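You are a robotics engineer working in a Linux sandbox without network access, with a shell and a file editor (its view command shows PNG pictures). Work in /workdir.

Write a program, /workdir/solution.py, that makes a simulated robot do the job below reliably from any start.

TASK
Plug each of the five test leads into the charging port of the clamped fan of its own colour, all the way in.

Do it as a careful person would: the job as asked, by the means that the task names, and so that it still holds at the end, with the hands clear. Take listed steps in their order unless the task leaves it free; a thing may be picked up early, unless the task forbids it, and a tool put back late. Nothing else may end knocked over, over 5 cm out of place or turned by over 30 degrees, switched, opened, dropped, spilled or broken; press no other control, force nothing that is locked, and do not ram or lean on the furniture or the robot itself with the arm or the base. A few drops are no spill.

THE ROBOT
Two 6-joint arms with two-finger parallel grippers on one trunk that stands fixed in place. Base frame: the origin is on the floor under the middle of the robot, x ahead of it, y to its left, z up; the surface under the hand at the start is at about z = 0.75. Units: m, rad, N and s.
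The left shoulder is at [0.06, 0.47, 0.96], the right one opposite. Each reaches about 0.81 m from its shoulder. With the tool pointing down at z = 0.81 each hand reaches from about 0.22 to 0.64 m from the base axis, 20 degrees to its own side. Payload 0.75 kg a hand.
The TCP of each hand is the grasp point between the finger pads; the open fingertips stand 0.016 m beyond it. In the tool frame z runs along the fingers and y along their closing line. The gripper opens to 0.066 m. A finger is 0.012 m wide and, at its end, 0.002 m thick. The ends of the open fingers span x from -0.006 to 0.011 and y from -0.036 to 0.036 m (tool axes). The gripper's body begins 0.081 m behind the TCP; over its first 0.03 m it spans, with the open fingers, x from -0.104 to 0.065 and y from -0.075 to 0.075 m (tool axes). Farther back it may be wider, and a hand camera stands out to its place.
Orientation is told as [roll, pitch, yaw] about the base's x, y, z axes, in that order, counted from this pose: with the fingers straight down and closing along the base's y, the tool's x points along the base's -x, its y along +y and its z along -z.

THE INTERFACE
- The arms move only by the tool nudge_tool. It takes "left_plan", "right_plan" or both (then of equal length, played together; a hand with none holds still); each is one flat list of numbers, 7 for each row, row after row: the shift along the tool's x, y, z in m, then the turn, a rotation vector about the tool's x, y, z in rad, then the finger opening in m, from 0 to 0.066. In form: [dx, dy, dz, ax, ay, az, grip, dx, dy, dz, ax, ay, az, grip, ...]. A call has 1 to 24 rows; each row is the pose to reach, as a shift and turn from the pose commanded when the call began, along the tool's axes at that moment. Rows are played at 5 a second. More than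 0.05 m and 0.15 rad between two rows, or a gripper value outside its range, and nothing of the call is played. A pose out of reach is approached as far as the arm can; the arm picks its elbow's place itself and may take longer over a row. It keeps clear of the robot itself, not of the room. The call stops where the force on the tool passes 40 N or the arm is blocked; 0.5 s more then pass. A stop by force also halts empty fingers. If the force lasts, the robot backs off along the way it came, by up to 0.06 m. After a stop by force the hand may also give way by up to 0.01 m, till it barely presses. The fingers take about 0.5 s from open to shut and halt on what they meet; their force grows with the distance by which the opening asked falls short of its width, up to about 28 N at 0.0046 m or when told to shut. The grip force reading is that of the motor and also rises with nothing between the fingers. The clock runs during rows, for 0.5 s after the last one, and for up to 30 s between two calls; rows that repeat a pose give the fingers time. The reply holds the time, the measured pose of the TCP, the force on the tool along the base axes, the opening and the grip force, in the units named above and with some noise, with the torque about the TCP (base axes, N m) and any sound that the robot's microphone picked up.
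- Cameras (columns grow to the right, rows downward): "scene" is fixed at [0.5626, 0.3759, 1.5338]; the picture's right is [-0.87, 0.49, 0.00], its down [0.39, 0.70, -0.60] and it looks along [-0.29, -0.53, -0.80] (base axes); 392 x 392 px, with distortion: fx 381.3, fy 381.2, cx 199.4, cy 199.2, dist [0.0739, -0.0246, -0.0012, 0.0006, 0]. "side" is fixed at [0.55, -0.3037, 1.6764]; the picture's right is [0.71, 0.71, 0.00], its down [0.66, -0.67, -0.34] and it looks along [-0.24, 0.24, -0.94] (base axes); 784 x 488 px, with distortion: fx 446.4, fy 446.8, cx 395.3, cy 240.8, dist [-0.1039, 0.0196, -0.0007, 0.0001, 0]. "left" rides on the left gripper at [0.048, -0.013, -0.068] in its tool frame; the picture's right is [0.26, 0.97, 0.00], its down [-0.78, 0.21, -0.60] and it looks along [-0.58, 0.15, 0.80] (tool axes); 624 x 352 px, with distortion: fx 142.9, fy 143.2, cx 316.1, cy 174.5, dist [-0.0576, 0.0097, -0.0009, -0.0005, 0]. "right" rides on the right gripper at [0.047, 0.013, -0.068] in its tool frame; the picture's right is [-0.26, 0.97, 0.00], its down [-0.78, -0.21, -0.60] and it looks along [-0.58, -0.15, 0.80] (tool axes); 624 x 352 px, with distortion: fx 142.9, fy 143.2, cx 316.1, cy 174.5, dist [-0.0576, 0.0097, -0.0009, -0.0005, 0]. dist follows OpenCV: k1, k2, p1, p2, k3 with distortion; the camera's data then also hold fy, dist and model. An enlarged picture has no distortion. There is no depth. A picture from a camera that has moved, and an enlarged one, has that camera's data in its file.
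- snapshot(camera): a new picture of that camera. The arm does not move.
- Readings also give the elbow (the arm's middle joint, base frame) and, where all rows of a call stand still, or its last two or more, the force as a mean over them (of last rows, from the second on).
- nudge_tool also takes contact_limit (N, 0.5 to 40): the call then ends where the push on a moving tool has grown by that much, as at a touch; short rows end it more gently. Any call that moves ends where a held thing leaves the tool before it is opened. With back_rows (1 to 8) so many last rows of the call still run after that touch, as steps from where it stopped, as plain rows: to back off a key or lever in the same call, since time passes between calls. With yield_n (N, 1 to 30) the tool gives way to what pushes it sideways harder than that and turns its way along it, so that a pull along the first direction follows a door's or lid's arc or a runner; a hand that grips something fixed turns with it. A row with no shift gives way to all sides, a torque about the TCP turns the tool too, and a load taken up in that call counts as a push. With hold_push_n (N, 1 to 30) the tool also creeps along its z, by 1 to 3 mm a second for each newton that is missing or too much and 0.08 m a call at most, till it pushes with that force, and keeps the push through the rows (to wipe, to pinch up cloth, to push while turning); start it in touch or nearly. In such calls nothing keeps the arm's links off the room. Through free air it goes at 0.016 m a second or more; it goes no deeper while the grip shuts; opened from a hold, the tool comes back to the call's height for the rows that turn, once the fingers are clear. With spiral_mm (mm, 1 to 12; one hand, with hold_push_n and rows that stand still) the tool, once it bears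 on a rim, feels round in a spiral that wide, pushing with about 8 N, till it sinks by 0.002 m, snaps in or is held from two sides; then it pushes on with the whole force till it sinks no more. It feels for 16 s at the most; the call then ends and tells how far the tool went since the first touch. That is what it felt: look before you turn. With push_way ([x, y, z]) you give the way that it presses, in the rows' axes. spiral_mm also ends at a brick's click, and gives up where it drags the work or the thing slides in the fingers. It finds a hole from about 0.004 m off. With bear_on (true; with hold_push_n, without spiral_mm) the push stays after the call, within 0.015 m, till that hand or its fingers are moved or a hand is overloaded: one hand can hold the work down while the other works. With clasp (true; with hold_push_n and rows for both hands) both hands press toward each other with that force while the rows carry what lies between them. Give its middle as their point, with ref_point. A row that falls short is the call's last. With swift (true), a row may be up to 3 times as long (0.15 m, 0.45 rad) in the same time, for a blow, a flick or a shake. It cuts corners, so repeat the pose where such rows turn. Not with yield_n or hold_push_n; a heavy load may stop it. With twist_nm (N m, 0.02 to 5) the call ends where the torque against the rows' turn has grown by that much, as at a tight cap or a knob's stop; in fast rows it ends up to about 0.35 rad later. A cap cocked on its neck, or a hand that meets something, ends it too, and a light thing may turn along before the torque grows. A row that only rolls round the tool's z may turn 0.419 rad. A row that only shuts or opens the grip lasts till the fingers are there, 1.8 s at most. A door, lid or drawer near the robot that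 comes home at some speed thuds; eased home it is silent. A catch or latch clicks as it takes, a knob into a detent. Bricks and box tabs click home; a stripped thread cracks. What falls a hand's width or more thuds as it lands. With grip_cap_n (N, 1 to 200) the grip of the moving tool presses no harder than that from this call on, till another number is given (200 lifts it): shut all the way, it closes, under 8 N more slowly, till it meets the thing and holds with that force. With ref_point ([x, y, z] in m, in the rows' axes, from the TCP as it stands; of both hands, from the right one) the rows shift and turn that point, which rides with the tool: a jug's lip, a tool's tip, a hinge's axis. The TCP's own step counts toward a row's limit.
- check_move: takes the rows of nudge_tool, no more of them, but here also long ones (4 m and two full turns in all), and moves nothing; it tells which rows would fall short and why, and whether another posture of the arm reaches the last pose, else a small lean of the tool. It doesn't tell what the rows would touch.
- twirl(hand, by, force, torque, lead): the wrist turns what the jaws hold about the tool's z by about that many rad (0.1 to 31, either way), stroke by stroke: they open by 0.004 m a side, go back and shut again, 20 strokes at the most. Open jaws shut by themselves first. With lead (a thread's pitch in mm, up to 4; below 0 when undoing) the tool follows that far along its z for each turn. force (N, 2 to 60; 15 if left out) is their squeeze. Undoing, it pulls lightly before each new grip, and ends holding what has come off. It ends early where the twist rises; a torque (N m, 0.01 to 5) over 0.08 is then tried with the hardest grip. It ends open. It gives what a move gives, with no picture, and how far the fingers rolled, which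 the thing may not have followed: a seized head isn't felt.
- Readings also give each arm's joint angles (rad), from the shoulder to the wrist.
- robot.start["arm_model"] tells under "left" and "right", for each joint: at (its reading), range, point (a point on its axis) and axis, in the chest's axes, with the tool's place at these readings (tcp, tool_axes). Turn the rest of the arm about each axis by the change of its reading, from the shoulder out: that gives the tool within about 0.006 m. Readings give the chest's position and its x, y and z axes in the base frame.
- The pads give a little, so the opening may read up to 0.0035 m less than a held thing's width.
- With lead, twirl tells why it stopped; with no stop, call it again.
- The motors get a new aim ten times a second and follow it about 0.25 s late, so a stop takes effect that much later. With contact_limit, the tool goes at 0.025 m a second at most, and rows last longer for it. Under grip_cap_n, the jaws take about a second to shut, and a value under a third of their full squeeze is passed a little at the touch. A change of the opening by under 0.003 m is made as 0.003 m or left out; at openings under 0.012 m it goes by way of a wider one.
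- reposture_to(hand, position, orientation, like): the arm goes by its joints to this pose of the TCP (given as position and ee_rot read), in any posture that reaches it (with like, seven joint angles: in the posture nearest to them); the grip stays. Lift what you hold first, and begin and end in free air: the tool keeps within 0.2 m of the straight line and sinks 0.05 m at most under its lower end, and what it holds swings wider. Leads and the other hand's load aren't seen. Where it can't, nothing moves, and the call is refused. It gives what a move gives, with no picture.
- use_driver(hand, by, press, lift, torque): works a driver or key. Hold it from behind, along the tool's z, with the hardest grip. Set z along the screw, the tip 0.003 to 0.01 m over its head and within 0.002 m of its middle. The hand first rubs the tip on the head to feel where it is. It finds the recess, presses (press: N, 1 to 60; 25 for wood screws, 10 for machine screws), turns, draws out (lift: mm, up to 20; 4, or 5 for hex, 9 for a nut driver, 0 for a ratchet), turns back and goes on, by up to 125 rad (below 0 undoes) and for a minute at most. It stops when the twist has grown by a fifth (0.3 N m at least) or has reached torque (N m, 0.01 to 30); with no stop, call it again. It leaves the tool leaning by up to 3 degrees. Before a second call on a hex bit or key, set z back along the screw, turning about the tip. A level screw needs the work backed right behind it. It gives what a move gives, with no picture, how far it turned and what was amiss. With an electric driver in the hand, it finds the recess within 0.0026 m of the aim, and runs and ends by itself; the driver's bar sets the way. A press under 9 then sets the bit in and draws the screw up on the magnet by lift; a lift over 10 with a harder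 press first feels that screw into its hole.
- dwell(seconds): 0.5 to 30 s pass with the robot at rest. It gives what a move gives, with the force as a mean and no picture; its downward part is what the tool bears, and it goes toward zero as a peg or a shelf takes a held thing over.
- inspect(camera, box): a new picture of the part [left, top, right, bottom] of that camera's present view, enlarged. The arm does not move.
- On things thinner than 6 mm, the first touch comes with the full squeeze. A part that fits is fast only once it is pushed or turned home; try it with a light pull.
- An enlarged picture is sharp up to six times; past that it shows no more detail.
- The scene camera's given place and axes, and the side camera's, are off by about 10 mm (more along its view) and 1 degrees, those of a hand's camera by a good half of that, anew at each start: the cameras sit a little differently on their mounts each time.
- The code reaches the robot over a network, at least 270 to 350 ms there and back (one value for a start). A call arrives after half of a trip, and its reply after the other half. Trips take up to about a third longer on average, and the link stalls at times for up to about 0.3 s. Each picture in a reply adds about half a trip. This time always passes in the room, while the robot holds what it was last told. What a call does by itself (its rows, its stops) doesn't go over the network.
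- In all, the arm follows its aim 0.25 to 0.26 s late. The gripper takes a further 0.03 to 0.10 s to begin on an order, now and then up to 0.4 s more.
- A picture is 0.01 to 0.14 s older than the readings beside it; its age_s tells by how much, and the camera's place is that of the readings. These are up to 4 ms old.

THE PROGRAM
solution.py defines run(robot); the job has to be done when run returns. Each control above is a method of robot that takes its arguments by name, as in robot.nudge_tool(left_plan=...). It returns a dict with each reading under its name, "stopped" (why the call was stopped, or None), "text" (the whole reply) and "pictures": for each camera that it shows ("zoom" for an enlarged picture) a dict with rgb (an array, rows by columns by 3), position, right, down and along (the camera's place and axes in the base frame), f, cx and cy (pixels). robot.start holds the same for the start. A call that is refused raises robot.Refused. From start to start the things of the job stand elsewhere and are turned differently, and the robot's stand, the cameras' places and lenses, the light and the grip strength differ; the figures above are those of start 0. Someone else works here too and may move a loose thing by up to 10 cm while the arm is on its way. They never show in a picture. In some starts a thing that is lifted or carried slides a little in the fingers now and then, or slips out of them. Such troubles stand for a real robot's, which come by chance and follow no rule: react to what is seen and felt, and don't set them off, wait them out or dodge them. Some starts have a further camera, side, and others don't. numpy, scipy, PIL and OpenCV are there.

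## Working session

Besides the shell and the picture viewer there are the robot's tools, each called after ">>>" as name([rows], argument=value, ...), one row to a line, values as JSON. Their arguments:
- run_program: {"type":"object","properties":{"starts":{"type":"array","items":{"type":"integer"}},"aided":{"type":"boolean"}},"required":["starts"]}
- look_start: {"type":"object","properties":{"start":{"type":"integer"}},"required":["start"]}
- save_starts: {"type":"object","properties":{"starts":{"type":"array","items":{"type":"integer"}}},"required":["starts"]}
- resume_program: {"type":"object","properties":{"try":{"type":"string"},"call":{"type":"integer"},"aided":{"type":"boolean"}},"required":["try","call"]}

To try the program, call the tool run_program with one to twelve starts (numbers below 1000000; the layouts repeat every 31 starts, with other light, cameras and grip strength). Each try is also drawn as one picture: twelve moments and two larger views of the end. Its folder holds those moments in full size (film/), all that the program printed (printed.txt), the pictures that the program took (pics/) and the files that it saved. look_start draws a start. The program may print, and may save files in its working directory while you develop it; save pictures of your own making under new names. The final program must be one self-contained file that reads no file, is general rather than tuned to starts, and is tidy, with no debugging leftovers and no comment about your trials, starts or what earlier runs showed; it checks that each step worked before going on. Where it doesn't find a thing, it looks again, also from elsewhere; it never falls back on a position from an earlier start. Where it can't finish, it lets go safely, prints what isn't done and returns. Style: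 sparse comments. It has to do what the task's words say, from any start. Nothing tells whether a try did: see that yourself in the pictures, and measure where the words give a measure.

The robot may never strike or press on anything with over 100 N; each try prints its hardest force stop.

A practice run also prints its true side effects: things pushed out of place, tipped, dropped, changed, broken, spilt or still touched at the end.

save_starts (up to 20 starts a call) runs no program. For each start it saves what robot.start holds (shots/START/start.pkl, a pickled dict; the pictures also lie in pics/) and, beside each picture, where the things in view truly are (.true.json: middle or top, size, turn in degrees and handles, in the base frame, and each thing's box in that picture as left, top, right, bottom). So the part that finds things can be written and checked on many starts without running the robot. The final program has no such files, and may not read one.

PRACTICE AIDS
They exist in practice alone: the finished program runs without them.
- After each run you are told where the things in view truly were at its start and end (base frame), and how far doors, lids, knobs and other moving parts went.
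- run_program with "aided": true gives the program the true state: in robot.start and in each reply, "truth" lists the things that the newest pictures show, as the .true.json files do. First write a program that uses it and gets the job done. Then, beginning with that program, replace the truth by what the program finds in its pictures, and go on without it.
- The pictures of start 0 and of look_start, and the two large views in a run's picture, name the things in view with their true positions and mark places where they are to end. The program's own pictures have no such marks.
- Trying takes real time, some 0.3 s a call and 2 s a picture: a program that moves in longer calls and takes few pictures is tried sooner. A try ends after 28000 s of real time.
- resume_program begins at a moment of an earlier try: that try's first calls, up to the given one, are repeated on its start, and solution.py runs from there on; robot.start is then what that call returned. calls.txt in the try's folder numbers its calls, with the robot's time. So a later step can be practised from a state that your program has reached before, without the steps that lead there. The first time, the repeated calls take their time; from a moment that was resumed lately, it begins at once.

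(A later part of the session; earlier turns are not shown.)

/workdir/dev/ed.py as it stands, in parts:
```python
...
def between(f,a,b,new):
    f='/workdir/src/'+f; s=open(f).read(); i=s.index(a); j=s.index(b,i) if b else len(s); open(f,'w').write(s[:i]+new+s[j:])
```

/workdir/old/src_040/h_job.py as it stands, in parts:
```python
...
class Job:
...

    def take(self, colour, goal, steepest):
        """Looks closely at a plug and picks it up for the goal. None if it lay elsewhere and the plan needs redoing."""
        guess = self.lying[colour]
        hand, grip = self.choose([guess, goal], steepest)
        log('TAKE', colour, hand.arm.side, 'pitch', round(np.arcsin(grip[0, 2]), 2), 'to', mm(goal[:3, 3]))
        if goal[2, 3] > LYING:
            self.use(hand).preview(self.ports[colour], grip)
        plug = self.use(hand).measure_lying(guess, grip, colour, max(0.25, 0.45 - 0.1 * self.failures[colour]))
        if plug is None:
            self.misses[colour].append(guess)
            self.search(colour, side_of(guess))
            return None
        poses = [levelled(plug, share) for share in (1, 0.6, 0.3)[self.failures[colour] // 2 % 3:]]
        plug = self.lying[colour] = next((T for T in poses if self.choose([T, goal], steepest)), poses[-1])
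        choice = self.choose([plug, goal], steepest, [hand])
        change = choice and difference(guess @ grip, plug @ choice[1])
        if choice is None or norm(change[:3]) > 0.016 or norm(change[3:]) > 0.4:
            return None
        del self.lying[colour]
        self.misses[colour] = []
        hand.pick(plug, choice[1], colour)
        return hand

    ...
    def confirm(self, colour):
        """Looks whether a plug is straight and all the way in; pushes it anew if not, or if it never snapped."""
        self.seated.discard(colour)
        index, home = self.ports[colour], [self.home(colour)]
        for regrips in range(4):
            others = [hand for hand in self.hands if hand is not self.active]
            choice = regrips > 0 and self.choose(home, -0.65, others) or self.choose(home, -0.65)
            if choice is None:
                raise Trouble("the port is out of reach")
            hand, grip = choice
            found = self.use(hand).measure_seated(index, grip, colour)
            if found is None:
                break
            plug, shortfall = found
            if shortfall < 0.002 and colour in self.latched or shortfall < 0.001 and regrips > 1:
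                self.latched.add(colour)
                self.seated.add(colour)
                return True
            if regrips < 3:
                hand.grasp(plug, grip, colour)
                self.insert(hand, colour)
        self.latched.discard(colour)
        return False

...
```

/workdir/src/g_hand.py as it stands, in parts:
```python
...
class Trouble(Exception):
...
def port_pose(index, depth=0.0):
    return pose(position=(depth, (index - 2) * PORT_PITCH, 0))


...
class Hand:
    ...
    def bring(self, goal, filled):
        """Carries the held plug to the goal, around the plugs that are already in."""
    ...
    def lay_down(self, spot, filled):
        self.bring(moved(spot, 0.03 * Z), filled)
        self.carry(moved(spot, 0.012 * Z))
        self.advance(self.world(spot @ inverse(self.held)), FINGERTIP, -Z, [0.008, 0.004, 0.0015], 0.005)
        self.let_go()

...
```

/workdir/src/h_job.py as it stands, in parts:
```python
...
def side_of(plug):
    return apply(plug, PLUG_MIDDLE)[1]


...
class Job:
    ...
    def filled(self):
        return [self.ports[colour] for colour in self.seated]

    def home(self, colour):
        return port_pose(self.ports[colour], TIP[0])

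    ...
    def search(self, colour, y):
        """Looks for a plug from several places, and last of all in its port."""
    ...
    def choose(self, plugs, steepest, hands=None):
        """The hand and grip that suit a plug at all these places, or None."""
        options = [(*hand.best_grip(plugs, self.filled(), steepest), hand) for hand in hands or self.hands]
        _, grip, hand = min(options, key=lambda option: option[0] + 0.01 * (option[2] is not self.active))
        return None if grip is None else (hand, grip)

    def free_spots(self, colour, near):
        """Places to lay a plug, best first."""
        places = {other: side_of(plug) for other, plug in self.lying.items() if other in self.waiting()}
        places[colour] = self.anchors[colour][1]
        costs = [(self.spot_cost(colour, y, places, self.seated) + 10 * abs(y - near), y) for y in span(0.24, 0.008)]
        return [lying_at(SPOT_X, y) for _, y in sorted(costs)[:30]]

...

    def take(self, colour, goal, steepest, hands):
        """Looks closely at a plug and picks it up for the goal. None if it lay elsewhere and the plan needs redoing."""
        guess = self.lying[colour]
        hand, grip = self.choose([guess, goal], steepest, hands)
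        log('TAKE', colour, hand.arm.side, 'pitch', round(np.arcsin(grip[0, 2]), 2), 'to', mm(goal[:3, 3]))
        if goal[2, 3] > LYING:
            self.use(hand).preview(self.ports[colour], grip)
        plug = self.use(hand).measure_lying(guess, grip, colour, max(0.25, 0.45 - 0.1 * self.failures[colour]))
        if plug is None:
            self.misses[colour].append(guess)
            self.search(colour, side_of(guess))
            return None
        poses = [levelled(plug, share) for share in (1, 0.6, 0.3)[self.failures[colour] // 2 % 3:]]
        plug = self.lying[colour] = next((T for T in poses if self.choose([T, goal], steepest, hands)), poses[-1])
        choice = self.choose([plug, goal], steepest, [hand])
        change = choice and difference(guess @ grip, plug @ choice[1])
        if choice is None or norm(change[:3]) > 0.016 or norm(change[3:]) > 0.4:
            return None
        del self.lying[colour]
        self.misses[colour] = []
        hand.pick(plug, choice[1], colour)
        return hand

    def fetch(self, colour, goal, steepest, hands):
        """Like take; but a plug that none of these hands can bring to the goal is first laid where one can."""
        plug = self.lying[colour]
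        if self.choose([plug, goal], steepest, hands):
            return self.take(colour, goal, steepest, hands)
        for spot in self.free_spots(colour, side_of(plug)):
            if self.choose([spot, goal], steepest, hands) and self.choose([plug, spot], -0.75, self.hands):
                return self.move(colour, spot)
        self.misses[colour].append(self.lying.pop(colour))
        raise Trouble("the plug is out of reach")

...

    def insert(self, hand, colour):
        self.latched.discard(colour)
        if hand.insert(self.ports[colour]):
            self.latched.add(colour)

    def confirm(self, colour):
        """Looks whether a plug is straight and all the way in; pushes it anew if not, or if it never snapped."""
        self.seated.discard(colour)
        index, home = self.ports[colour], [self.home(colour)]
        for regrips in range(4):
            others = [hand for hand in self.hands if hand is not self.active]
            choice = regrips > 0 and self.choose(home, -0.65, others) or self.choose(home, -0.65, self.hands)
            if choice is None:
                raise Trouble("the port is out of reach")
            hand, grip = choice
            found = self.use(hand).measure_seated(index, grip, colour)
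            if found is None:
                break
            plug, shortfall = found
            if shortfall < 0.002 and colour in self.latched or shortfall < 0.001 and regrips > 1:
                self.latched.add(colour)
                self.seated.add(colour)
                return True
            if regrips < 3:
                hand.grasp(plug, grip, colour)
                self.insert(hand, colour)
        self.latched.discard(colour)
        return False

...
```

```bash
cd /workdir && python3 - <<'E'
from dev.ed import *
sub('h_job.py','def take(self, colour, goal, steepest, hands):','def take(self, colour, goal, steepest):')
sub('h_job.py','hand, grip = self.choose([guess, goal], steepest, hands)','hand, grip = self.choose([guess, goal], steepest)')
sub('h_job.py','if self.choose([T, goal], steepest, hands)), poses[-1])','if self.choose([T, goal], steepest)), poses[-1])')
between('h_job.py','    def fetch(self','    def insert(self, hand','''    def fetch(self, colour, goal, steepest):
        """Like take; but a plug that neither hand can bring to the goal is first laid where one can."""
        plug = self.lying[colour]
        if self.choose([plug, goal], steepest):
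            return self.take(colour, goal, steepest)
        for spot in self.free_spots(colour, side_of(plug)):
            if self.choose([spot, goal], steepest) and self.choose([plug, spot], -0.75):
                return self.move(colour, spot)
        self.misses[colour].append(self.lying.pop(colour))
        raise Trouble("the plug is out of reach")

    def move(self, colour, spot):
        hand = self.fetch(colour, spot, -0.75)
        if hand:
            hand.lay_down(spot, self.filled())
            self.search(colour, side_of(spot))

    def plug_in(self, colour):
        hand = self.fetch(colour, self.home(colour), -0.65)
        if hand:
            hand.bring(port_pose(self.ports[colour], -0.018), self.filled())
            self.insert(hand, colour)
            if not self.confirm(colour):
                raise Trouble("the plug did not stay in")

''')
sub('h_job.py','choice = regrips > 0 and self.choose(home, -0.65, others) or self.choose(home, -0.65, self.hands)','choice = regrips > 0 and self.choose(home, -0.65, others) or self.choose(home, -0.65)')
E
sed -i 's/self.hands)/self.hands)/' src/h_job.py; grep -n "hands" dev/t_plan.py; d=runs/040_start98; grep -n "TAKE\|push\|TROUBLE\|!" $d/full.txt | tail -80 | cut -c1-170
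```

```text
9:    for h in job.hands: h.survey=Sv(); h.survey.frame=pose(position=(x,y,.8165)); h.park=lambda:None
14:    def take(colour,goal,steepest,hands):
15:        hand,grip=job.choose([job.lying.pop(colour),goal],steepest,hands); job.use(hand)
391:[503]    ! steer right hand out of reach, approached as far as the arm can: row 1 (row 1: joint 6 at its end (1 is at the shoulder); short by 0.024 m and 0.052 rad)
392:[504]    ! steer right hand out of reach, approached as far as the arm can: row 1 (row 1: joint 6 at its end (1 is at the shoulder); short by 0.03 m and 0.052 rad)
393:[505]    ! steer right hand out of reach, approached as far as the arm can: row 1 (row 1: joint 6 at its end (1 is at the shoulder); short by 0.025 m and 0.07 rad)
394:[505] TROUBLE yellow the hand was stopped
397:[508] TAKE yellow right pitch 0.65 to [6.5 0.  0. ]
401:[514] TAKE yellow right pitch 0.65 to [6.5 0.  0. ]
403:[519]    ! travel right hand out of reach, approached as far as the arm can: row 2 (row 2: joint 6 at its end (1 is at the shoulder); short by 0.01 m and 0.0 rad)
404:[520]    ! travel right hand out of reach, approached as far as the arm can: row 1 (row 1: joint 6 at its end (1 is at the shoulder); short by 0.021 m and 0.017 rad)
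405:[521]    ! travel right hand out of reach, approached as far as the arm can: row 1 (row 1: joint 6 at its end (1 is at the shoulder); short by 0.03 m and 0.017 rad)
406:[522]    ! travel right hand out of reach, approached as far as the arm can: row 1 (row 1: joint 6 at its end (1 is at the shoulder); short by 0.021 m and 0.017 rad)
407:[523]    ! travel right hand out of reach, approached as far as the arm can: row 1 (row 1: joint 6 at its end (1 is at the shoulder); short by 0.027 m and 0.017 rad)
408:[524]    ! travel right hand out of reach, approached as far as the arm can: row 1 (row 1: joint 6 at its end (1 is at the shoulder); short by 0.03 m and 0.017 rad)
409:[525]    ! travel right hand out of reach, approached as far as the arm can: row 1 (row 1: joint 6 at its end (1 is at the shoulder); short by 0.028 m and 0.017 rad)
411:[527]    ! grasp right hand out of reach, approached as far as the arm can: row 2 (row 2: joint 6 at its end (1 is at the shoulder); short by 0.008 m and 0.017 rad)
412:[528]    ! grasp right hand out of reach, approached as far as the arm can: row 1 (row 1: joint 6 at its end (1 is at the shoulder); short by 0.011 m and 0.017 rad)
413:[529]    ! grasp right hand out of reach, approached as far as the arm can: row 1 (row 1: joint 6 at its end (1 is at the shoulder); short by 0.017 m and 0.035 rad)
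414:[530]    ! grasp right hand out of reach, approached as far as the arm can: row 1 (row 1: joint 6 at its end (1 is at the shoulder); short by 0.023 m and 0.035 rad)
415:[531]    ! grasp right hand out of reach, approached as far as the arm can: row 1 (row 1: joint 6 at its end (1 is at the shoulder); short by 0.025 m and 0.035 rad)
416:[532]    ! grasp right hand out of reach, approached as far as the arm can: row 1 (row 1: joint 6 at its end (1 is at the shoulder); short by 0.035 m and 0.052 rad)
417:[533]    ! grasp right hand out of reach, approached as far as the arm can: row 1 (row 1: joint 6 at its end (1 is at the shoulder); short by 0.036 m and 0.052 rad)
418:[534]    ! grasp right hand out of reach, approached as far as the arm can: row 1 (row 1: joint 6 at its end (1 is at the shoulder); short by 0.019 m and 0.035 rad)
419:[535]    ! grasp right hand out of reach, approached as far as the arm can: row 1 (row 1: joint 6 at its end (1 is at the shoulder); short by 0.019 m and 0.035 rad)
420:[536]    ! steer right hand out of reach, approached as far as the arm can: row 2 (row 2: joint 6 at its end (1 is at the shoulder); short by 0.005 m and 0.017 rad)
421:[537]    ! steer right hand out of reach, approached as far as the arm can: row 1 (row 1: joint 6 at its end (1 is at the shoulder); short by 0.007 m and 0.017 rad)
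422:[538]    ! steer right hand out of reach, approached as far as the arm can: row 1 (row 1: joint 6 at its end (1 is at the shoulder); short by 0.008 m and 0.017 rad)
423:[539]    ! steer right hand out of reach, approached as far as the arm can: row 1 (row 1: joint 6 at its end (1 is at the shoulder); short by 0.01 m and 0.035 rad)
424:[540]    ! steer right hand out of reach, approached as far as the arm can: row 1 (row 1: joint 6 at its end (1 is at the shoulder); short by 0.012 m and 0.035 rad)
425:[541]    ! steer right hand out of reach, approached as far as the arm can: row 1 (row 1: joint 6 at its end (1 is at the shoulder); short by 0.014 m and 0.035 rad)
426:[542]    ! steer right hand out of reach, approached as far as the arm can: row 1 (row 1: joint 6 at its end (1 is at the shoulder); short by 0.017 m and 0.035 rad)
427:[543]    ! steer right hand out of reach, approached as far as the arm can: row 1 (row 1: joint 6 at its end (1 is at the shoulder); short by 0.019 m and 0.052 rad)
428:[544]    ! steer right hand out of reach, approached as far as the arm can: row 1 (row 1: joint 6 at its end (1 is at the shoulder); short by 0.021 m and 0.052 rad)
429:[545]    ! steer right hand out of reach, approached as far as the arm can: row 1 (row 1: joint 6 at its end (1 is at the shoulder); short by 0.023 m and 0.052 rad)
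430:[546]    ! steer right hand out of reach, approached as far as the arm can: row 1 (row 1: joint 6 at its end (1 is at the shoulder); short by 0.027 m and 0.07 rad)
431:[547]    ! steer right hand out of reach, approached as far as the arm can: row 1 (row 1: joint 6 at its end (1 is at the shoulder); short by 0.028 m and 0.07 rad)
432:[548]    ! steer right hand out of reach, approached as far as the arm can: row 1 (row 1: joint 6 at its end (1 is at the shoulder); short by 0.025 m and 0.07 rad)
433:[548] TROUBLE yellow the hand was stopped
436:[551] TAKE yellow right pitch 0.65 to [6.5 0.  0. ]
440:[557] TAKE yellow right pitch 0.65 to [6.5 0.  0. ]
442:[562]    ! travel right hand out of reach, approached as far as the arm can: row 2 (row 2: joint 6 at its end (1 is at the shoulder); short by 0.017 m and 0.0 rad)
443:[563]    ! travel right hand out of reach, approached as far as the arm can: row 1 (row 1: joint 6 at its end (1 is at the shoulder); short by 0.021 m and 0.017 rad)
444:[564]    ! travel right hand out of reach, approached as far as the arm can: row 1 (row 1: joint 6 at its end (1 is at the shoulder); short by 0.03 m and 0.017 rad)
445:[565]    ! travel right hand out of reach, approached as far as the arm can: row 1 (row 1: joint 6 at its end (1 is at the shoulder); short by 0.019 m and 0.017 rad)
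446:[566]    ! travel right hand out of reach, approached as far as the arm can: row 1 (row 1: joint 6 at its end (1 is at the shoulder); short by 0.023 m and 0.017 rad)
447:[567]    ! travel right hand out of reach, approached as far as the arm can: row 1 (row 1: joint 6 at its end (1 is at the shoulder); short by 0.03 m and 0.017 rad)
448:[568]    ! travel right hand out of reach, approached as far as the arm can: row 1 (row 1: joint 6 at its end (1 is at the shoulder); short by 0.029 m and 0.017 rad)
450:[570]    ! grasp right hand out of reach, approached as far as the arm can: row 2 (row 2: joint 6 at its end (1 is at the shoulder); short by 0.008 m and 0.017 rad)
451:[571]    ! grasp right hand out of reach, approached as far as the arm can: row 1 (row 1: joint 6 at its end (1 is at the shoulder); short by 0.01 m and 0.017 rad)
452:[572]    ! grasp right hand out of reach, approached as far as the arm can: row 1 (row 1: joint 6 at its end (1 is at the shoulder); short by 0.014 m and 0.017 rad)
453:[573]    ! grasp right hand out of reach, approached as far as the arm can: row 1 (row 1: joint 6 at its end (1 is at the shoulder); short by 0.019 m and 0.035 rad)
454:[574]    ! grasp right hand out of reach, approached as far as the arm can: row 1 (row 1: joint 6 at its end (1 is at the shoulder); short by 0.021 m and 0.035 rad)
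455:[575]    ! grasp right hand out of reach, approached as far as the arm can: row 1 (row 1: joint 6 at its end (1 is at the shoulder); short by 0.026 m and 0.035 rad)
456:[576]    ! grasp right hand out of reach, approached as far as the arm can: row 1 (row 1: joint 6 at its end (1 is at the shoulder); short by 0.032 m and 0.052 rad)
457:[577]    ! grasp right hand out of reach, approached as far as the arm can: row 1 (row 1: joint 6 at its end (1 is at the shoulder); short by 0.037 m and 0.052 rad)
458:[578]    ! grasp right hand out of reach, approached as far as the arm can: row 1 (row 1: joint 6 at its end (1 is at the shoulder); short by 0.018 m and 0.035 rad)
459:[579]    ! steer right hand out of reach, approached as far as the arm can: row 3 (row 3: joint 6 at its end (1 is at the shoulder); short by 0.005 m and 0.017 rad)
460:[580]    ! steer right hand out of reach, approached as far as the arm can: row 1 (row 1: joint 6 at its end (1 is at the shoulder); short by 0.007 m and 0.017 rad)
461:[581]    ! steer right hand out of reach, approached as far as the arm can: row 1 (row 1: joint 6 at its end (1 is at the shoulder); short by 0.009 m and 0.035 rad)
462:[582]    ! steer right hand out of reach, approached as far as the arm can: row 1 (row 1: joint 6 at its end (1 is at the shoulder); short by 0.013 m and 0.035 rad)
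463:[583]    ! steer right hand out of reach, approached as far as the arm can: row 1 (row 1: joint 6 at its end (1 is at the shoulder); short by 0.013 m and 0.035 rad)
464:[584]    ! steer right hand out of reach, approached as far as the arm can: row 1 (row 1: joint 6 at its end (1 is at the shoulder); short by 0.016 m and 0.035 rad)
465:[585]    ! steer right hand out of reach, approached as far as the arm can: row 1 (row 1: joint 6 at its end (1 is at the shoulder); short by 0.018 m and 0.052 rad)
466:[586]    ! steer right hand out of reach, approached as far as the arm can: row 1 (row 1: joint 6 at its end (1 is at the shoulder); short by 0.017 m and 0.052 rad)
467:[586] TROUBLE yellow the hand was stopped
470:[589] TAKE yellow right pitch 0.65 to [6.5 0.  0. ]
496:[625] push False [ 0.7 -0.3  2.1]  sighted
513:[641] push False [-0.6 -0.4 -1.7]  sighted
530:[657] push False [-1.8  0.4 -1.3]  sighted
549:[676] push False [1.5 0.8 0.5]  sighted
566:[692] push False [-1.4  0.  -1.3]  sighted
583:[709] push False [1.6 0.8 3.6]  sighted
600:[725] push False [-1.1  1.  -2.4]  sighted
621:[746] push False [4.8 0.6 6.9]  sighted
627:[751] TROUBLE yellow the plug sits badly in the fingers
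633:[763] TAKE yellow right pitch 0.65 to [6.5 0.  0. ]
660:[799] push False [-0.7  1.2  0.5]  sighted
677:[815] push False [-1.2  1.5 -0.1]  sighted
695:[832] push False [-0.9  1.6 -0.5]  sighted
712:[848] push False [-0.8  1.5 -2.1]  sighted
734:[870]    ! steer heard: snap
736:[871] push True [ 6.6 -0.6  1.3] heard: snap sighted
```

```bash
cd /workdir && sed -i 's/def take(colour,goal,steepest,hands)/def take(colour,goal,steepest)/; s/,goal\],steepest,hands)/,goal],steepest)/' dev/t_plan.py; d=runs/040_start98; sed -n 225,392p $d/full.txt | cut -c1-150
```

```text
[333]   0.0 [ 5.2 -1.5  0.7] [  2. -20.  12.   0. -10.   5.]
[334]   0.0 [-0.6  0.1 -0. ] [  1. -20.  11.   2. -10.   2.]
[335] held 0.92 [ -0.1  -0.1   0.3   1.7 -12.   -3.4] 0.0112
[336]   0.0 [-12.2   1.3   3.9] [  2. -18.  12.   4.  -9.  -0.]
[337]   0.0 [-9.1  0.2  4.7] [  2. -14.  13.   2. -11.  -1.]
[338]   0.0 [-7.2  0.7  1.9] [  2. -13.  14.   1. -13.   0.]
[339]   0.0 [-4.6  0.2  0.3] [  1. -12.  13.   2. -13.  -1.]
[340]   0.0 [-2.5  1.2  1. ] [  0. -12.  15.   2. -14.  -1.]
[341]   0.0 [-1.8  1.3  0.1] [ -2. -10.  11.   1. -11.  -0.]
[342]   0.0 [-1.6  1.3  0.1] [ -3.  -9.   9.   0. -10.   1.]
[343]   0.0 [-1.5  1.7  0.3] [-5. -7.  5.  0. -6.  0.]
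[344]   0.0 [-0.9  1.8  0.4] [-6. -4. -0.  2. -1. -1.]
[345]   0.0 [-1.   1.5  0.2] [-8. -9. 10.  0. -7. -1.]
[346]   0.0 [-0.9  1.4  0.1] [-9. -8.  7.  1. -4. -0.]
[346] push False [-0.9  1.4  0.1]  sighted
[347]   0.0 [12.5  0.8  0.1] [-9. -9.  8.  3. -1. -3.]
[348]   0.0 [ 9.8 -3.3 -4. ] [ -6. -15.  16.   1.  -8.   1.]
[349]   0.0 [ 6.4 -4.4 -4.5] [ -2. -16.  12.   1.  -7.   1.]
[350]   0.0 [ 1.9 -1.8 -2.4] [ -0. -19.  13.   1.  -7.   4.]
[351]   0.0 [ 0.7 -2.2 -0.5] [  1. -17.   9.   1.  -6.   6.]
[352] held 0.93 [ 0.   0.   0.   1.4 -1.6  0.1] 0.0112
[353]   0.0 [-12.8   0.5   5.1] [  1. -13.   8.   2.  -6.   4.]
[354]   0.0 [-8.2 -0.6  2.8] [ 3. -8.  3.  2. -3.  0.]
[355]   0.0 [-6.6  1.1  1.5] [  3. -10.   9.   1.  -6.   4.]
[356]   0.0 [-3.6  1.   0.4] [  3. -12.  13.  -0.  -8.   6.]
[357]   0.0 [-1.2  0.9  0. ] [  3. -14.  19.  -2. -10.   9.]
[358]   0.0 [-1.   1.8  0.5] [  2. -19.  26.  -4. -15.  10.]
[359]   0.0 [-0.6 -2.2 -7.1] [  2. -19.  15.  -4.  -8.   6.]
[360]   0.0 [-0.9 -1.  -3.8] [  1. -20.  10.  -1.  -5.   3.]
[361]   0.0 [-0.6  1.7  3.1] [  0. -21.  18.  -4. -11.   6.]
[362]   0.0 [-1.7 -0.1 -0.4] [ -1. -16.   6.  -3.  -5.   2.]
[363]   0.0 [-1.9 -0.7 -0.3] [ -2. -18.  12.  -6. -14.   3.]
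[363] push False [-1.9 -0.1 -0.3]  sighted
[364]   0.0 [11.7  0.  -0.3] [ -4. -17.   9.  -3. -11.   1.]
[365]   0.0 [10.3 -0.8 -0. ] [ -2. -20.  13.  -0. -12.   2.]
[366]   0.0 [ 5.3 -1.8  0.6] [ -0. -16.   8.   0.  -9.   3.]
[367]   0.0 [0.8 0.6 0.7] [  1. -17.  11.  -2.  -9.   8.]
[368] held 0.87 [ -0.3  -0.    0.5  -4.2 -14.   -3.5] 0.0112
[369]   0.0 [-14.1   0.2  -0.9] [ -0. -20.  15.   0. -12.   6.]
[370]   0.0 [-9.2  0.5  1.1] [  0. -18.  12.   0.  -9.   1.]
[371]   0.0 [-6.4  1.2  3.3] [ -0. -15.  10.   1.  -6.  -1.]
[372]   0.0 [-2.5  0.6  1.9] [  0. -12.   7.   3.  -2.  -3.]
[373]   0.0 [-2.4  0.1  0.5] [  0. -11.   7.   0.  -3.  -2.]
[374]   0.0 [-2.1  0.4  0.5] [-1. -8.  2. -2. -2. -3.]
[375]   0.0 [-1.6  1.3  0.3] [-2. -8.  4. -5. -4. -0.]
[376]   0.0 [-1.1  1.1  0.3] [-3. -8.  6. -6. -6.  2.]
[377]   0.0 [-1.1  1.1  0.3] [-4. -8.  7. -6. -6.  3.]
[378]   0.0 [-1.1  1.   0.3] [-6. -6.  3. -5. -4.  3.]
[379]   0.0 [-1.1  1.   0.3] [-7. -5.  1. -3. -2.  3.]
[379] push False [-1.1  0.3  0.3]  sighted
[380]   0.0 [12.  -1.4  0.4] [-7. -6.  5. -5. -8.  5.]
[381]   0.0 [11.3 -3.1  0.3] [-4. -2. -1. -2. -4.  4.]
[382]   0.0 [ 6.7 -1.7 -0.9] [-2. -4. -0. -0. -2.  3.]
[383]   0.0 [ 0.8 -1.6 -5.4] [ -1. -11.   4.   3.  -5.   1.]
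[384]   0.0 [-0.6 -2.2 -4.7] [ -0. -16.   8.   0. -10.   2.]
[385]   0.0 [ 0.8 -0.2 -1.2] [  0. -19.  12.   0. -12.   3.]
[386] held 0.84 [ 0.1  0.  -0.4  1.1  9.   2.1] 0.0112
[387]   0.0 [-12.6  -0.2  -1.4] [  2. -22.  16.  -2. -13.   6.]
[388]   0.0 [-9.5  2.   2.4] [  2. -20.  15.  -1.  -9.   4.]
[389]   0.0 [-6.3  0.5  5. ] [  1. -14.  10.   1.  -6.  -0.]
[390]   0.0 [-3.8 -0.6  2.5] [  2. -11.   8.  -0.  -8.  -1.]
[391]   0.0 [-1.3  0.2  2. ] [ 2. -9.  7. -0. -8.  1.]
[392]   0.0 [-0.7  1.4  1.1] [ 1. -8.  8.  0. -7.  2.]
[393]   0.0 [-1.   1.4 -0.2] [-1. -9.  9.  0. -8.  3.]
[394]   0.0 [-1.   1.2 -0.3] [-2. -8.  5.  2. -5.  2.]
[395]   0.0 [-1.5  0.9 -0.2] [-3. -8.  8. -2. -7.  2.]
[396]   0.0 [-1.   1.1 -0.4] [-4. -9.  9. -5. -7.  4.]
[397]   0.0 [-0.9  1.1 -0.3] [-4. -9. 10. -6. -7.  4.]
[397] push False [-0.9  1.1  0.5]  sighted
[398]   0.0 [12.6  0.8  0.6] [-5. -8.  8. -3. -2.  3.]
[399]   0.0 [ 8.8 -4.4 -6.5] [-2. -7. -5. -2.  5.  1.]
[400]   0.0 [ 6.1 -3.6 -2.5] [  0. -12.  -4.  -2.  -2.   3.]
[401]   0.0 [ 1.4 -0.6  1.5] [  1. -13.  -0.   0.  -5.   1.]
[402]   0.0 [0.3 0.2 0.8] [  1. -12.  -1.   1.  -3.  -2.]
[403] held 0.93 [-0.  -0.  -0.4  0.8 17.  -0.4] 0.0112
[404]   0.0 [-13.3   0.6   1.5] [  1. -12.   2.   1.  -5.  -0.]
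[405]   0.0 [-8.1  1.3  5.2] [ 2. -9.  3.  2. -4. -1.]
[406]   0.0 [-6.3  0.6  2.4] [ 2. -8.  5.  2. -5. -1.]
[407]   0.0 [-4.7 -0.1  2.2] [ 1. -3. -2.  4. -3. -5.]
[408]   0.0 [-2.4 -0.5 -0.9] [  0.   0. -10.   5.   2. -10.]
[409]   0.0 [-0.9  0.8 -0.8] [-0. -4. -3.  3. -3. -6.]
[410]   0.0 [-0.7  1.4 -0.8] [-1. -7.  4. -0. -6. -2.]
[411]   0.0 [-0.7  1.4 -0.7] [ -2. -11.  10.  -3. -10.   2.]
[412]   0.0 [-0.5  1.  -0.6] [ -3. -12.  11.  -2.  -9.   2.]
[413]   0.0 [-0.4  1.  -0.5] [ -4. -11.   8.  -0.  -6.   2.]
[414]   0.0 [-1.   0.9  0.2] [ -4. -10.   8.  -5.  -6.   5.]
[414] push False [-1.   0.9 -0.6]  sighted
[415]   0.0 [12.2 -0.2 -0.9] [ -3. -11.   8.  -5.  -5.   5.]
[416]   0.0 [10.5 -2.7 -3.5] [ -1. -14.   9.  -4.  -4.   6.]
[417]   0.0 [ 6.2 -1.6 -2.4] [  1. -20.  17.  -4.  -9.   8.]
[418]   0.0 [-0.6 -1.2 -1.1] [  1. -19.  12.  -1.  -8.   6.]
[419] held 0.93 [ -0.2  -0.    0.8  -1.8 -27.5  -1.9] 0.0112
[420]   0.0 [-10.8  -0.8   5.3] [  2. -14.   9.   2.  -6.   3.]
[421]   0.0 [-10.    0.1   2.4] [ 3. -9.  3. -0. -3.  3.]
[422]   0.0 [-6.7 -0.3  0.7] [ 3. -6. -1. -0. -1.  0.]
[423]   0.0 [-3.1  0.4  1.5] [ 3. -5. -1.  0.  0. -0.]
[424]   0.0 [-2.3  0.8  0.3] [ 2. -5. -0.  1.  0. -2.]
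[425]   0.0 [-2.1  1.   0.2] [ 0. -3. -4.  2.  2. -4.]
[426]   0.0 [-2.   1.2  0.2] [-2. -1. -8.  3.  4. -7.]
[427]   0.0 [-1.   2.1 -0.3] [-4. -3. -5.  3.  4. -6.]
[428]   0.0 [-1.6  0.3  0.3] [-4. -2. -5.  1.  2. -3.]
[429]   0.0 [-0.9  1.3 -0.1] [-5. -2. -6. -0.  4. -3.]
[430]   0.0 [-0.9  1.4 -0.2] [-6. -4. -1. -2.  0. -2.]
[430] push False [-0.9  1.4 -0.2]  sighted
[431]   0.0 [12.8  1.  -0. ] [-7. -8.  6.  1. -1. -1.]
[432]   0.0 [ 9.2 -3.4 -6.1] [ -5. -14.   8.   1.  -4.   1.]
[433]   0.0 [ 7.1 -4.  -2.5] [ -1. -15.   7.   0.  -5.   3.]
[434]   0.0 [ 0.5 -1.9 -0.9] [  0. -16.   6.   1.  -6.   5.]
[435] held 0.94 [-0.   0.  -0.1 -2.2  3.6  0.2] 0.0112
[436]   0.0 [-12.8  -1.4   0.3] [  2. -12.   1.  -0.  -4.   6.]
[437]   0.0 [-7.7  0.9  5.3] [  3. -10.   4.   0.  -4.   1.]
[438]   0.0 [-5.9  1.3  2.3] [  3. -12.  10.  -0.  -7.   2.]
[439]   0.0 [-3.8  0.8  1.8] [  2. -11.  11.   0.  -8.   0.]
[440]   0.0 [-3.   0.5  0.7] [ 1. -9.  8.  2. -7. -5.]
[441]   0.0 [-1.   1.4 -0.8] [-0. -9.  8.  1. -6. -2.]
[442]   0.0 [-0.8  1.2  0.2] [ -1. -10.  11.  -2.  -7.   1.]
[443]   0.0 [-1.2  0.4 -2.9] [-1. -9.  5. -2. -3.  2.]
[444]   0.0 [-1.1  0.1 -0.7] [ -2. -10.   7.  -6.  -5.   2.]
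[445]   2.5 [-0.6  1.3 -0.7] [-16. -11.   5. -11.  -6.   1.] 
[446]   5.0 [-0.5  1.3 -0.8] [-35. -18.  13. -18. -15.   3.] 
[447]   7.5 [-0.2  0.9 -0.8] [-53. -18.  10. -24. -16.   6.] 
[448]  10.0 [ 0.3  0.5 -0.9] [-70. -17.   2. -30. -14.   3.] 
[449] push False [-1.1  0.2 -0.3]  sighted
[450]   0.0 [11.9  0.9 -0.5] [  1. -16.  13.  -3. -10.   5.]
[451]   0.0 [ 9.3 -0.7 -2.8] [  2. -22.  20.  -3. -12.   6.]
[452]   0.0 [ 3.6 -0.3 -2.2] [  2. -23.  18.  -2. -11.   6.]
[453]   0.0 [ 0.3 -0.   0. ] [  2. -25.  22.  -2. -13.   8.]
[454] held 0.93 [ -0.   -0.    0.6   0.9 -22.8  -1.2] 0.0112
[454] TROUBLE yellow the plug sits badly in the fingers
[458]   0.0 [1.5 1.  8.4] [  4.  -2.   3. -14.   1.  13.]
[459]   0.0 [1.7 0.5 4.3] [ 4. -3.  4. -5.  2.  3.]
[460]   0.0 [ 0.  -0.8  0.9] [ 4. -4.  4. -4. -0. -1.]
[466]   seen yellow 1.0 [ -58.5 -217.5] 0.2
[466] plan yellow
[466] TAKE yellow right pitch 0.65 to [6.5 0.  0. ]
[469] sight True [0.6 0.2]
[472] lying 0.93 [ -56.1 -213.2    2.6] [0.7  0.   0.12]
[472] plan yellow
[472] TAKE yellow right pitch 0.65 to [6.5 0.  0. ]
[475] sight False [ 0.8 -0.3]
[477]    ! travel right hand out of reach, approached as far as the arm can: row 2 (row 2: joint 6 at its end (1 is at the shoulder); short by 0.009 m
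[478]    ! travel right hand out of reach, approached as far as the arm can: row 1 (row 1: joint 6 at its end (1 is at the shoulder); short by 0.022 m
[479]    ! travel right hand out of reach, approached as far as the arm can: row 1 (row 1: joint 6 at its end (1 is at the shoulder); short by 0.033 m
[480]    ! travel right hand out of reach, approached as far as the arm can: row 1 (row 1: joint 6 at its end (1 is at the shoulder); short by 0.021 m
[481]    ! travel right hand out of reach, approached as far as the arm can: row 1 (row 1: joint 6 at its end (1 is at the shoulder); short by 0.022 m
[482]    ! travel right hand out of reach, approached as far as the arm can: row 1 (row 1: joint 6 at its end (1 is at the shoulder); short by 0.031 m
[483]    ! travel right hand out of reach, approached as far as the arm can: row 1 (row 1: joint 6 at its end (1 is at the shoulder); short by 0.029 m
[484] lying 0.93 [ -57.  -213.     2.6] [0.69 0.01 0.13]
[485]    ! grasp right hand out of reach, approached as far as the arm can: row 2 (row 2: joint 6 at its end (1 is at the shoulder); short by 0.008 m 
[486]    ! grasp right hand out of reach, approached as far as the arm can: row 1 (row 1: joint 6 at its end (1 is at the shoulder); short by 0.013 m 
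[487]    ! grasp right hand out of reach, approached as far as the arm can: row 1 (row 1: joint 6 at its end (1 is at the shoulder); short by 0.017 m 
[488]    ! grasp right hand out of reach, approached as far as the arm can: row 1 (row 1: joint 6 at its end (1 is at the shoulder); short by 0.023 m 
[489]    ! grasp right hand out of reach, approached as far as the arm can: row 1 (row 1: joint 6 at its end (1 is at the shoulder); short by 0.026 m 
[490]    ! grasp right hand out of reach, approached as far as the arm can: row 1 (row 1: joint 6 at its end (1 is at the shoulder); short by 0.03 m a
[491]    ! grasp right hand out of reach, approached as far as the arm can: row 1 (row 1: joint 6 at its end (1 is at the shoulder); short by 0.036 m 
[492]    ! grasp right hand out of reach, approached as far as the arm can: row 1 (row 1: joint 6 at its end (1 is at the shoulder); short by 0.018 m 
[493]    ! grasp right hand out of reach, approached as far as the arm can: row 1 (row 1: joint 6 at its end (1 is at the shoulder); short by 0.019 m 
[494]    ! steer right hand out of reach, approached as far as the arm can: row 3 (row 3: joint 6 at its end (1 is at the shoulder); short by 0.005 m 
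[495]    ! steer right hand out of reach, approached as far as the arm can: row 1 (row 1: joint 6 at its end (1 is at the shoulder); short by 0.008 m 
[496]    ! steer right hand out of reach, approached as far as the arm can: row 1 (row 1: joint 6 at its end (1 is at the shoulder); short by 0.011 m 
[497]    ! steer right hand out of reach, approached as far as the arm can: row 1 (row 1: joint 6 at its end (1 is at the shoulder); short by 0.013 m 
[498]    ! steer right hand out of reach, approached as far as the arm can: row 1 (row 1: joint 6 at its end (1 is at the shoulder); short by 0.015 m 
[499]    ! steer right hand out of reach, approached as far as the arm can: row 1 (row 1: joint 6 at its end (1 is at the shoulder); short by 0.018 m 
[500]    ! steer right hand out of reach, approached as far as the arm can: row 1 (row 1: joint 6 at its end (1 is at the shoulder); short by 0.02 m a
[501]    ! steer right hand out of reach, approached as far as the arm can: row 1 (row 1: joint 6 at its end (1 is at the shoulder); short by 0.02 m a
[502]    ! steer right hand out of reach, approached as far as the arm can: row 1 (row 1: joint 6 at its end (1 is at the shoulder); short by 0.022 m 
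[503]    ! steer right hand out of reach, approached as far as the arm can: row 1 (row 1: joint 6 at its end (1 is at the shoulder); short by 0.024 m 
[504]    ! steer right hand out of reach, approached as far as the arm can: row 1 (row 1: joint 6 at its end (1 is at the shoulder); short by 0.03 m a
```

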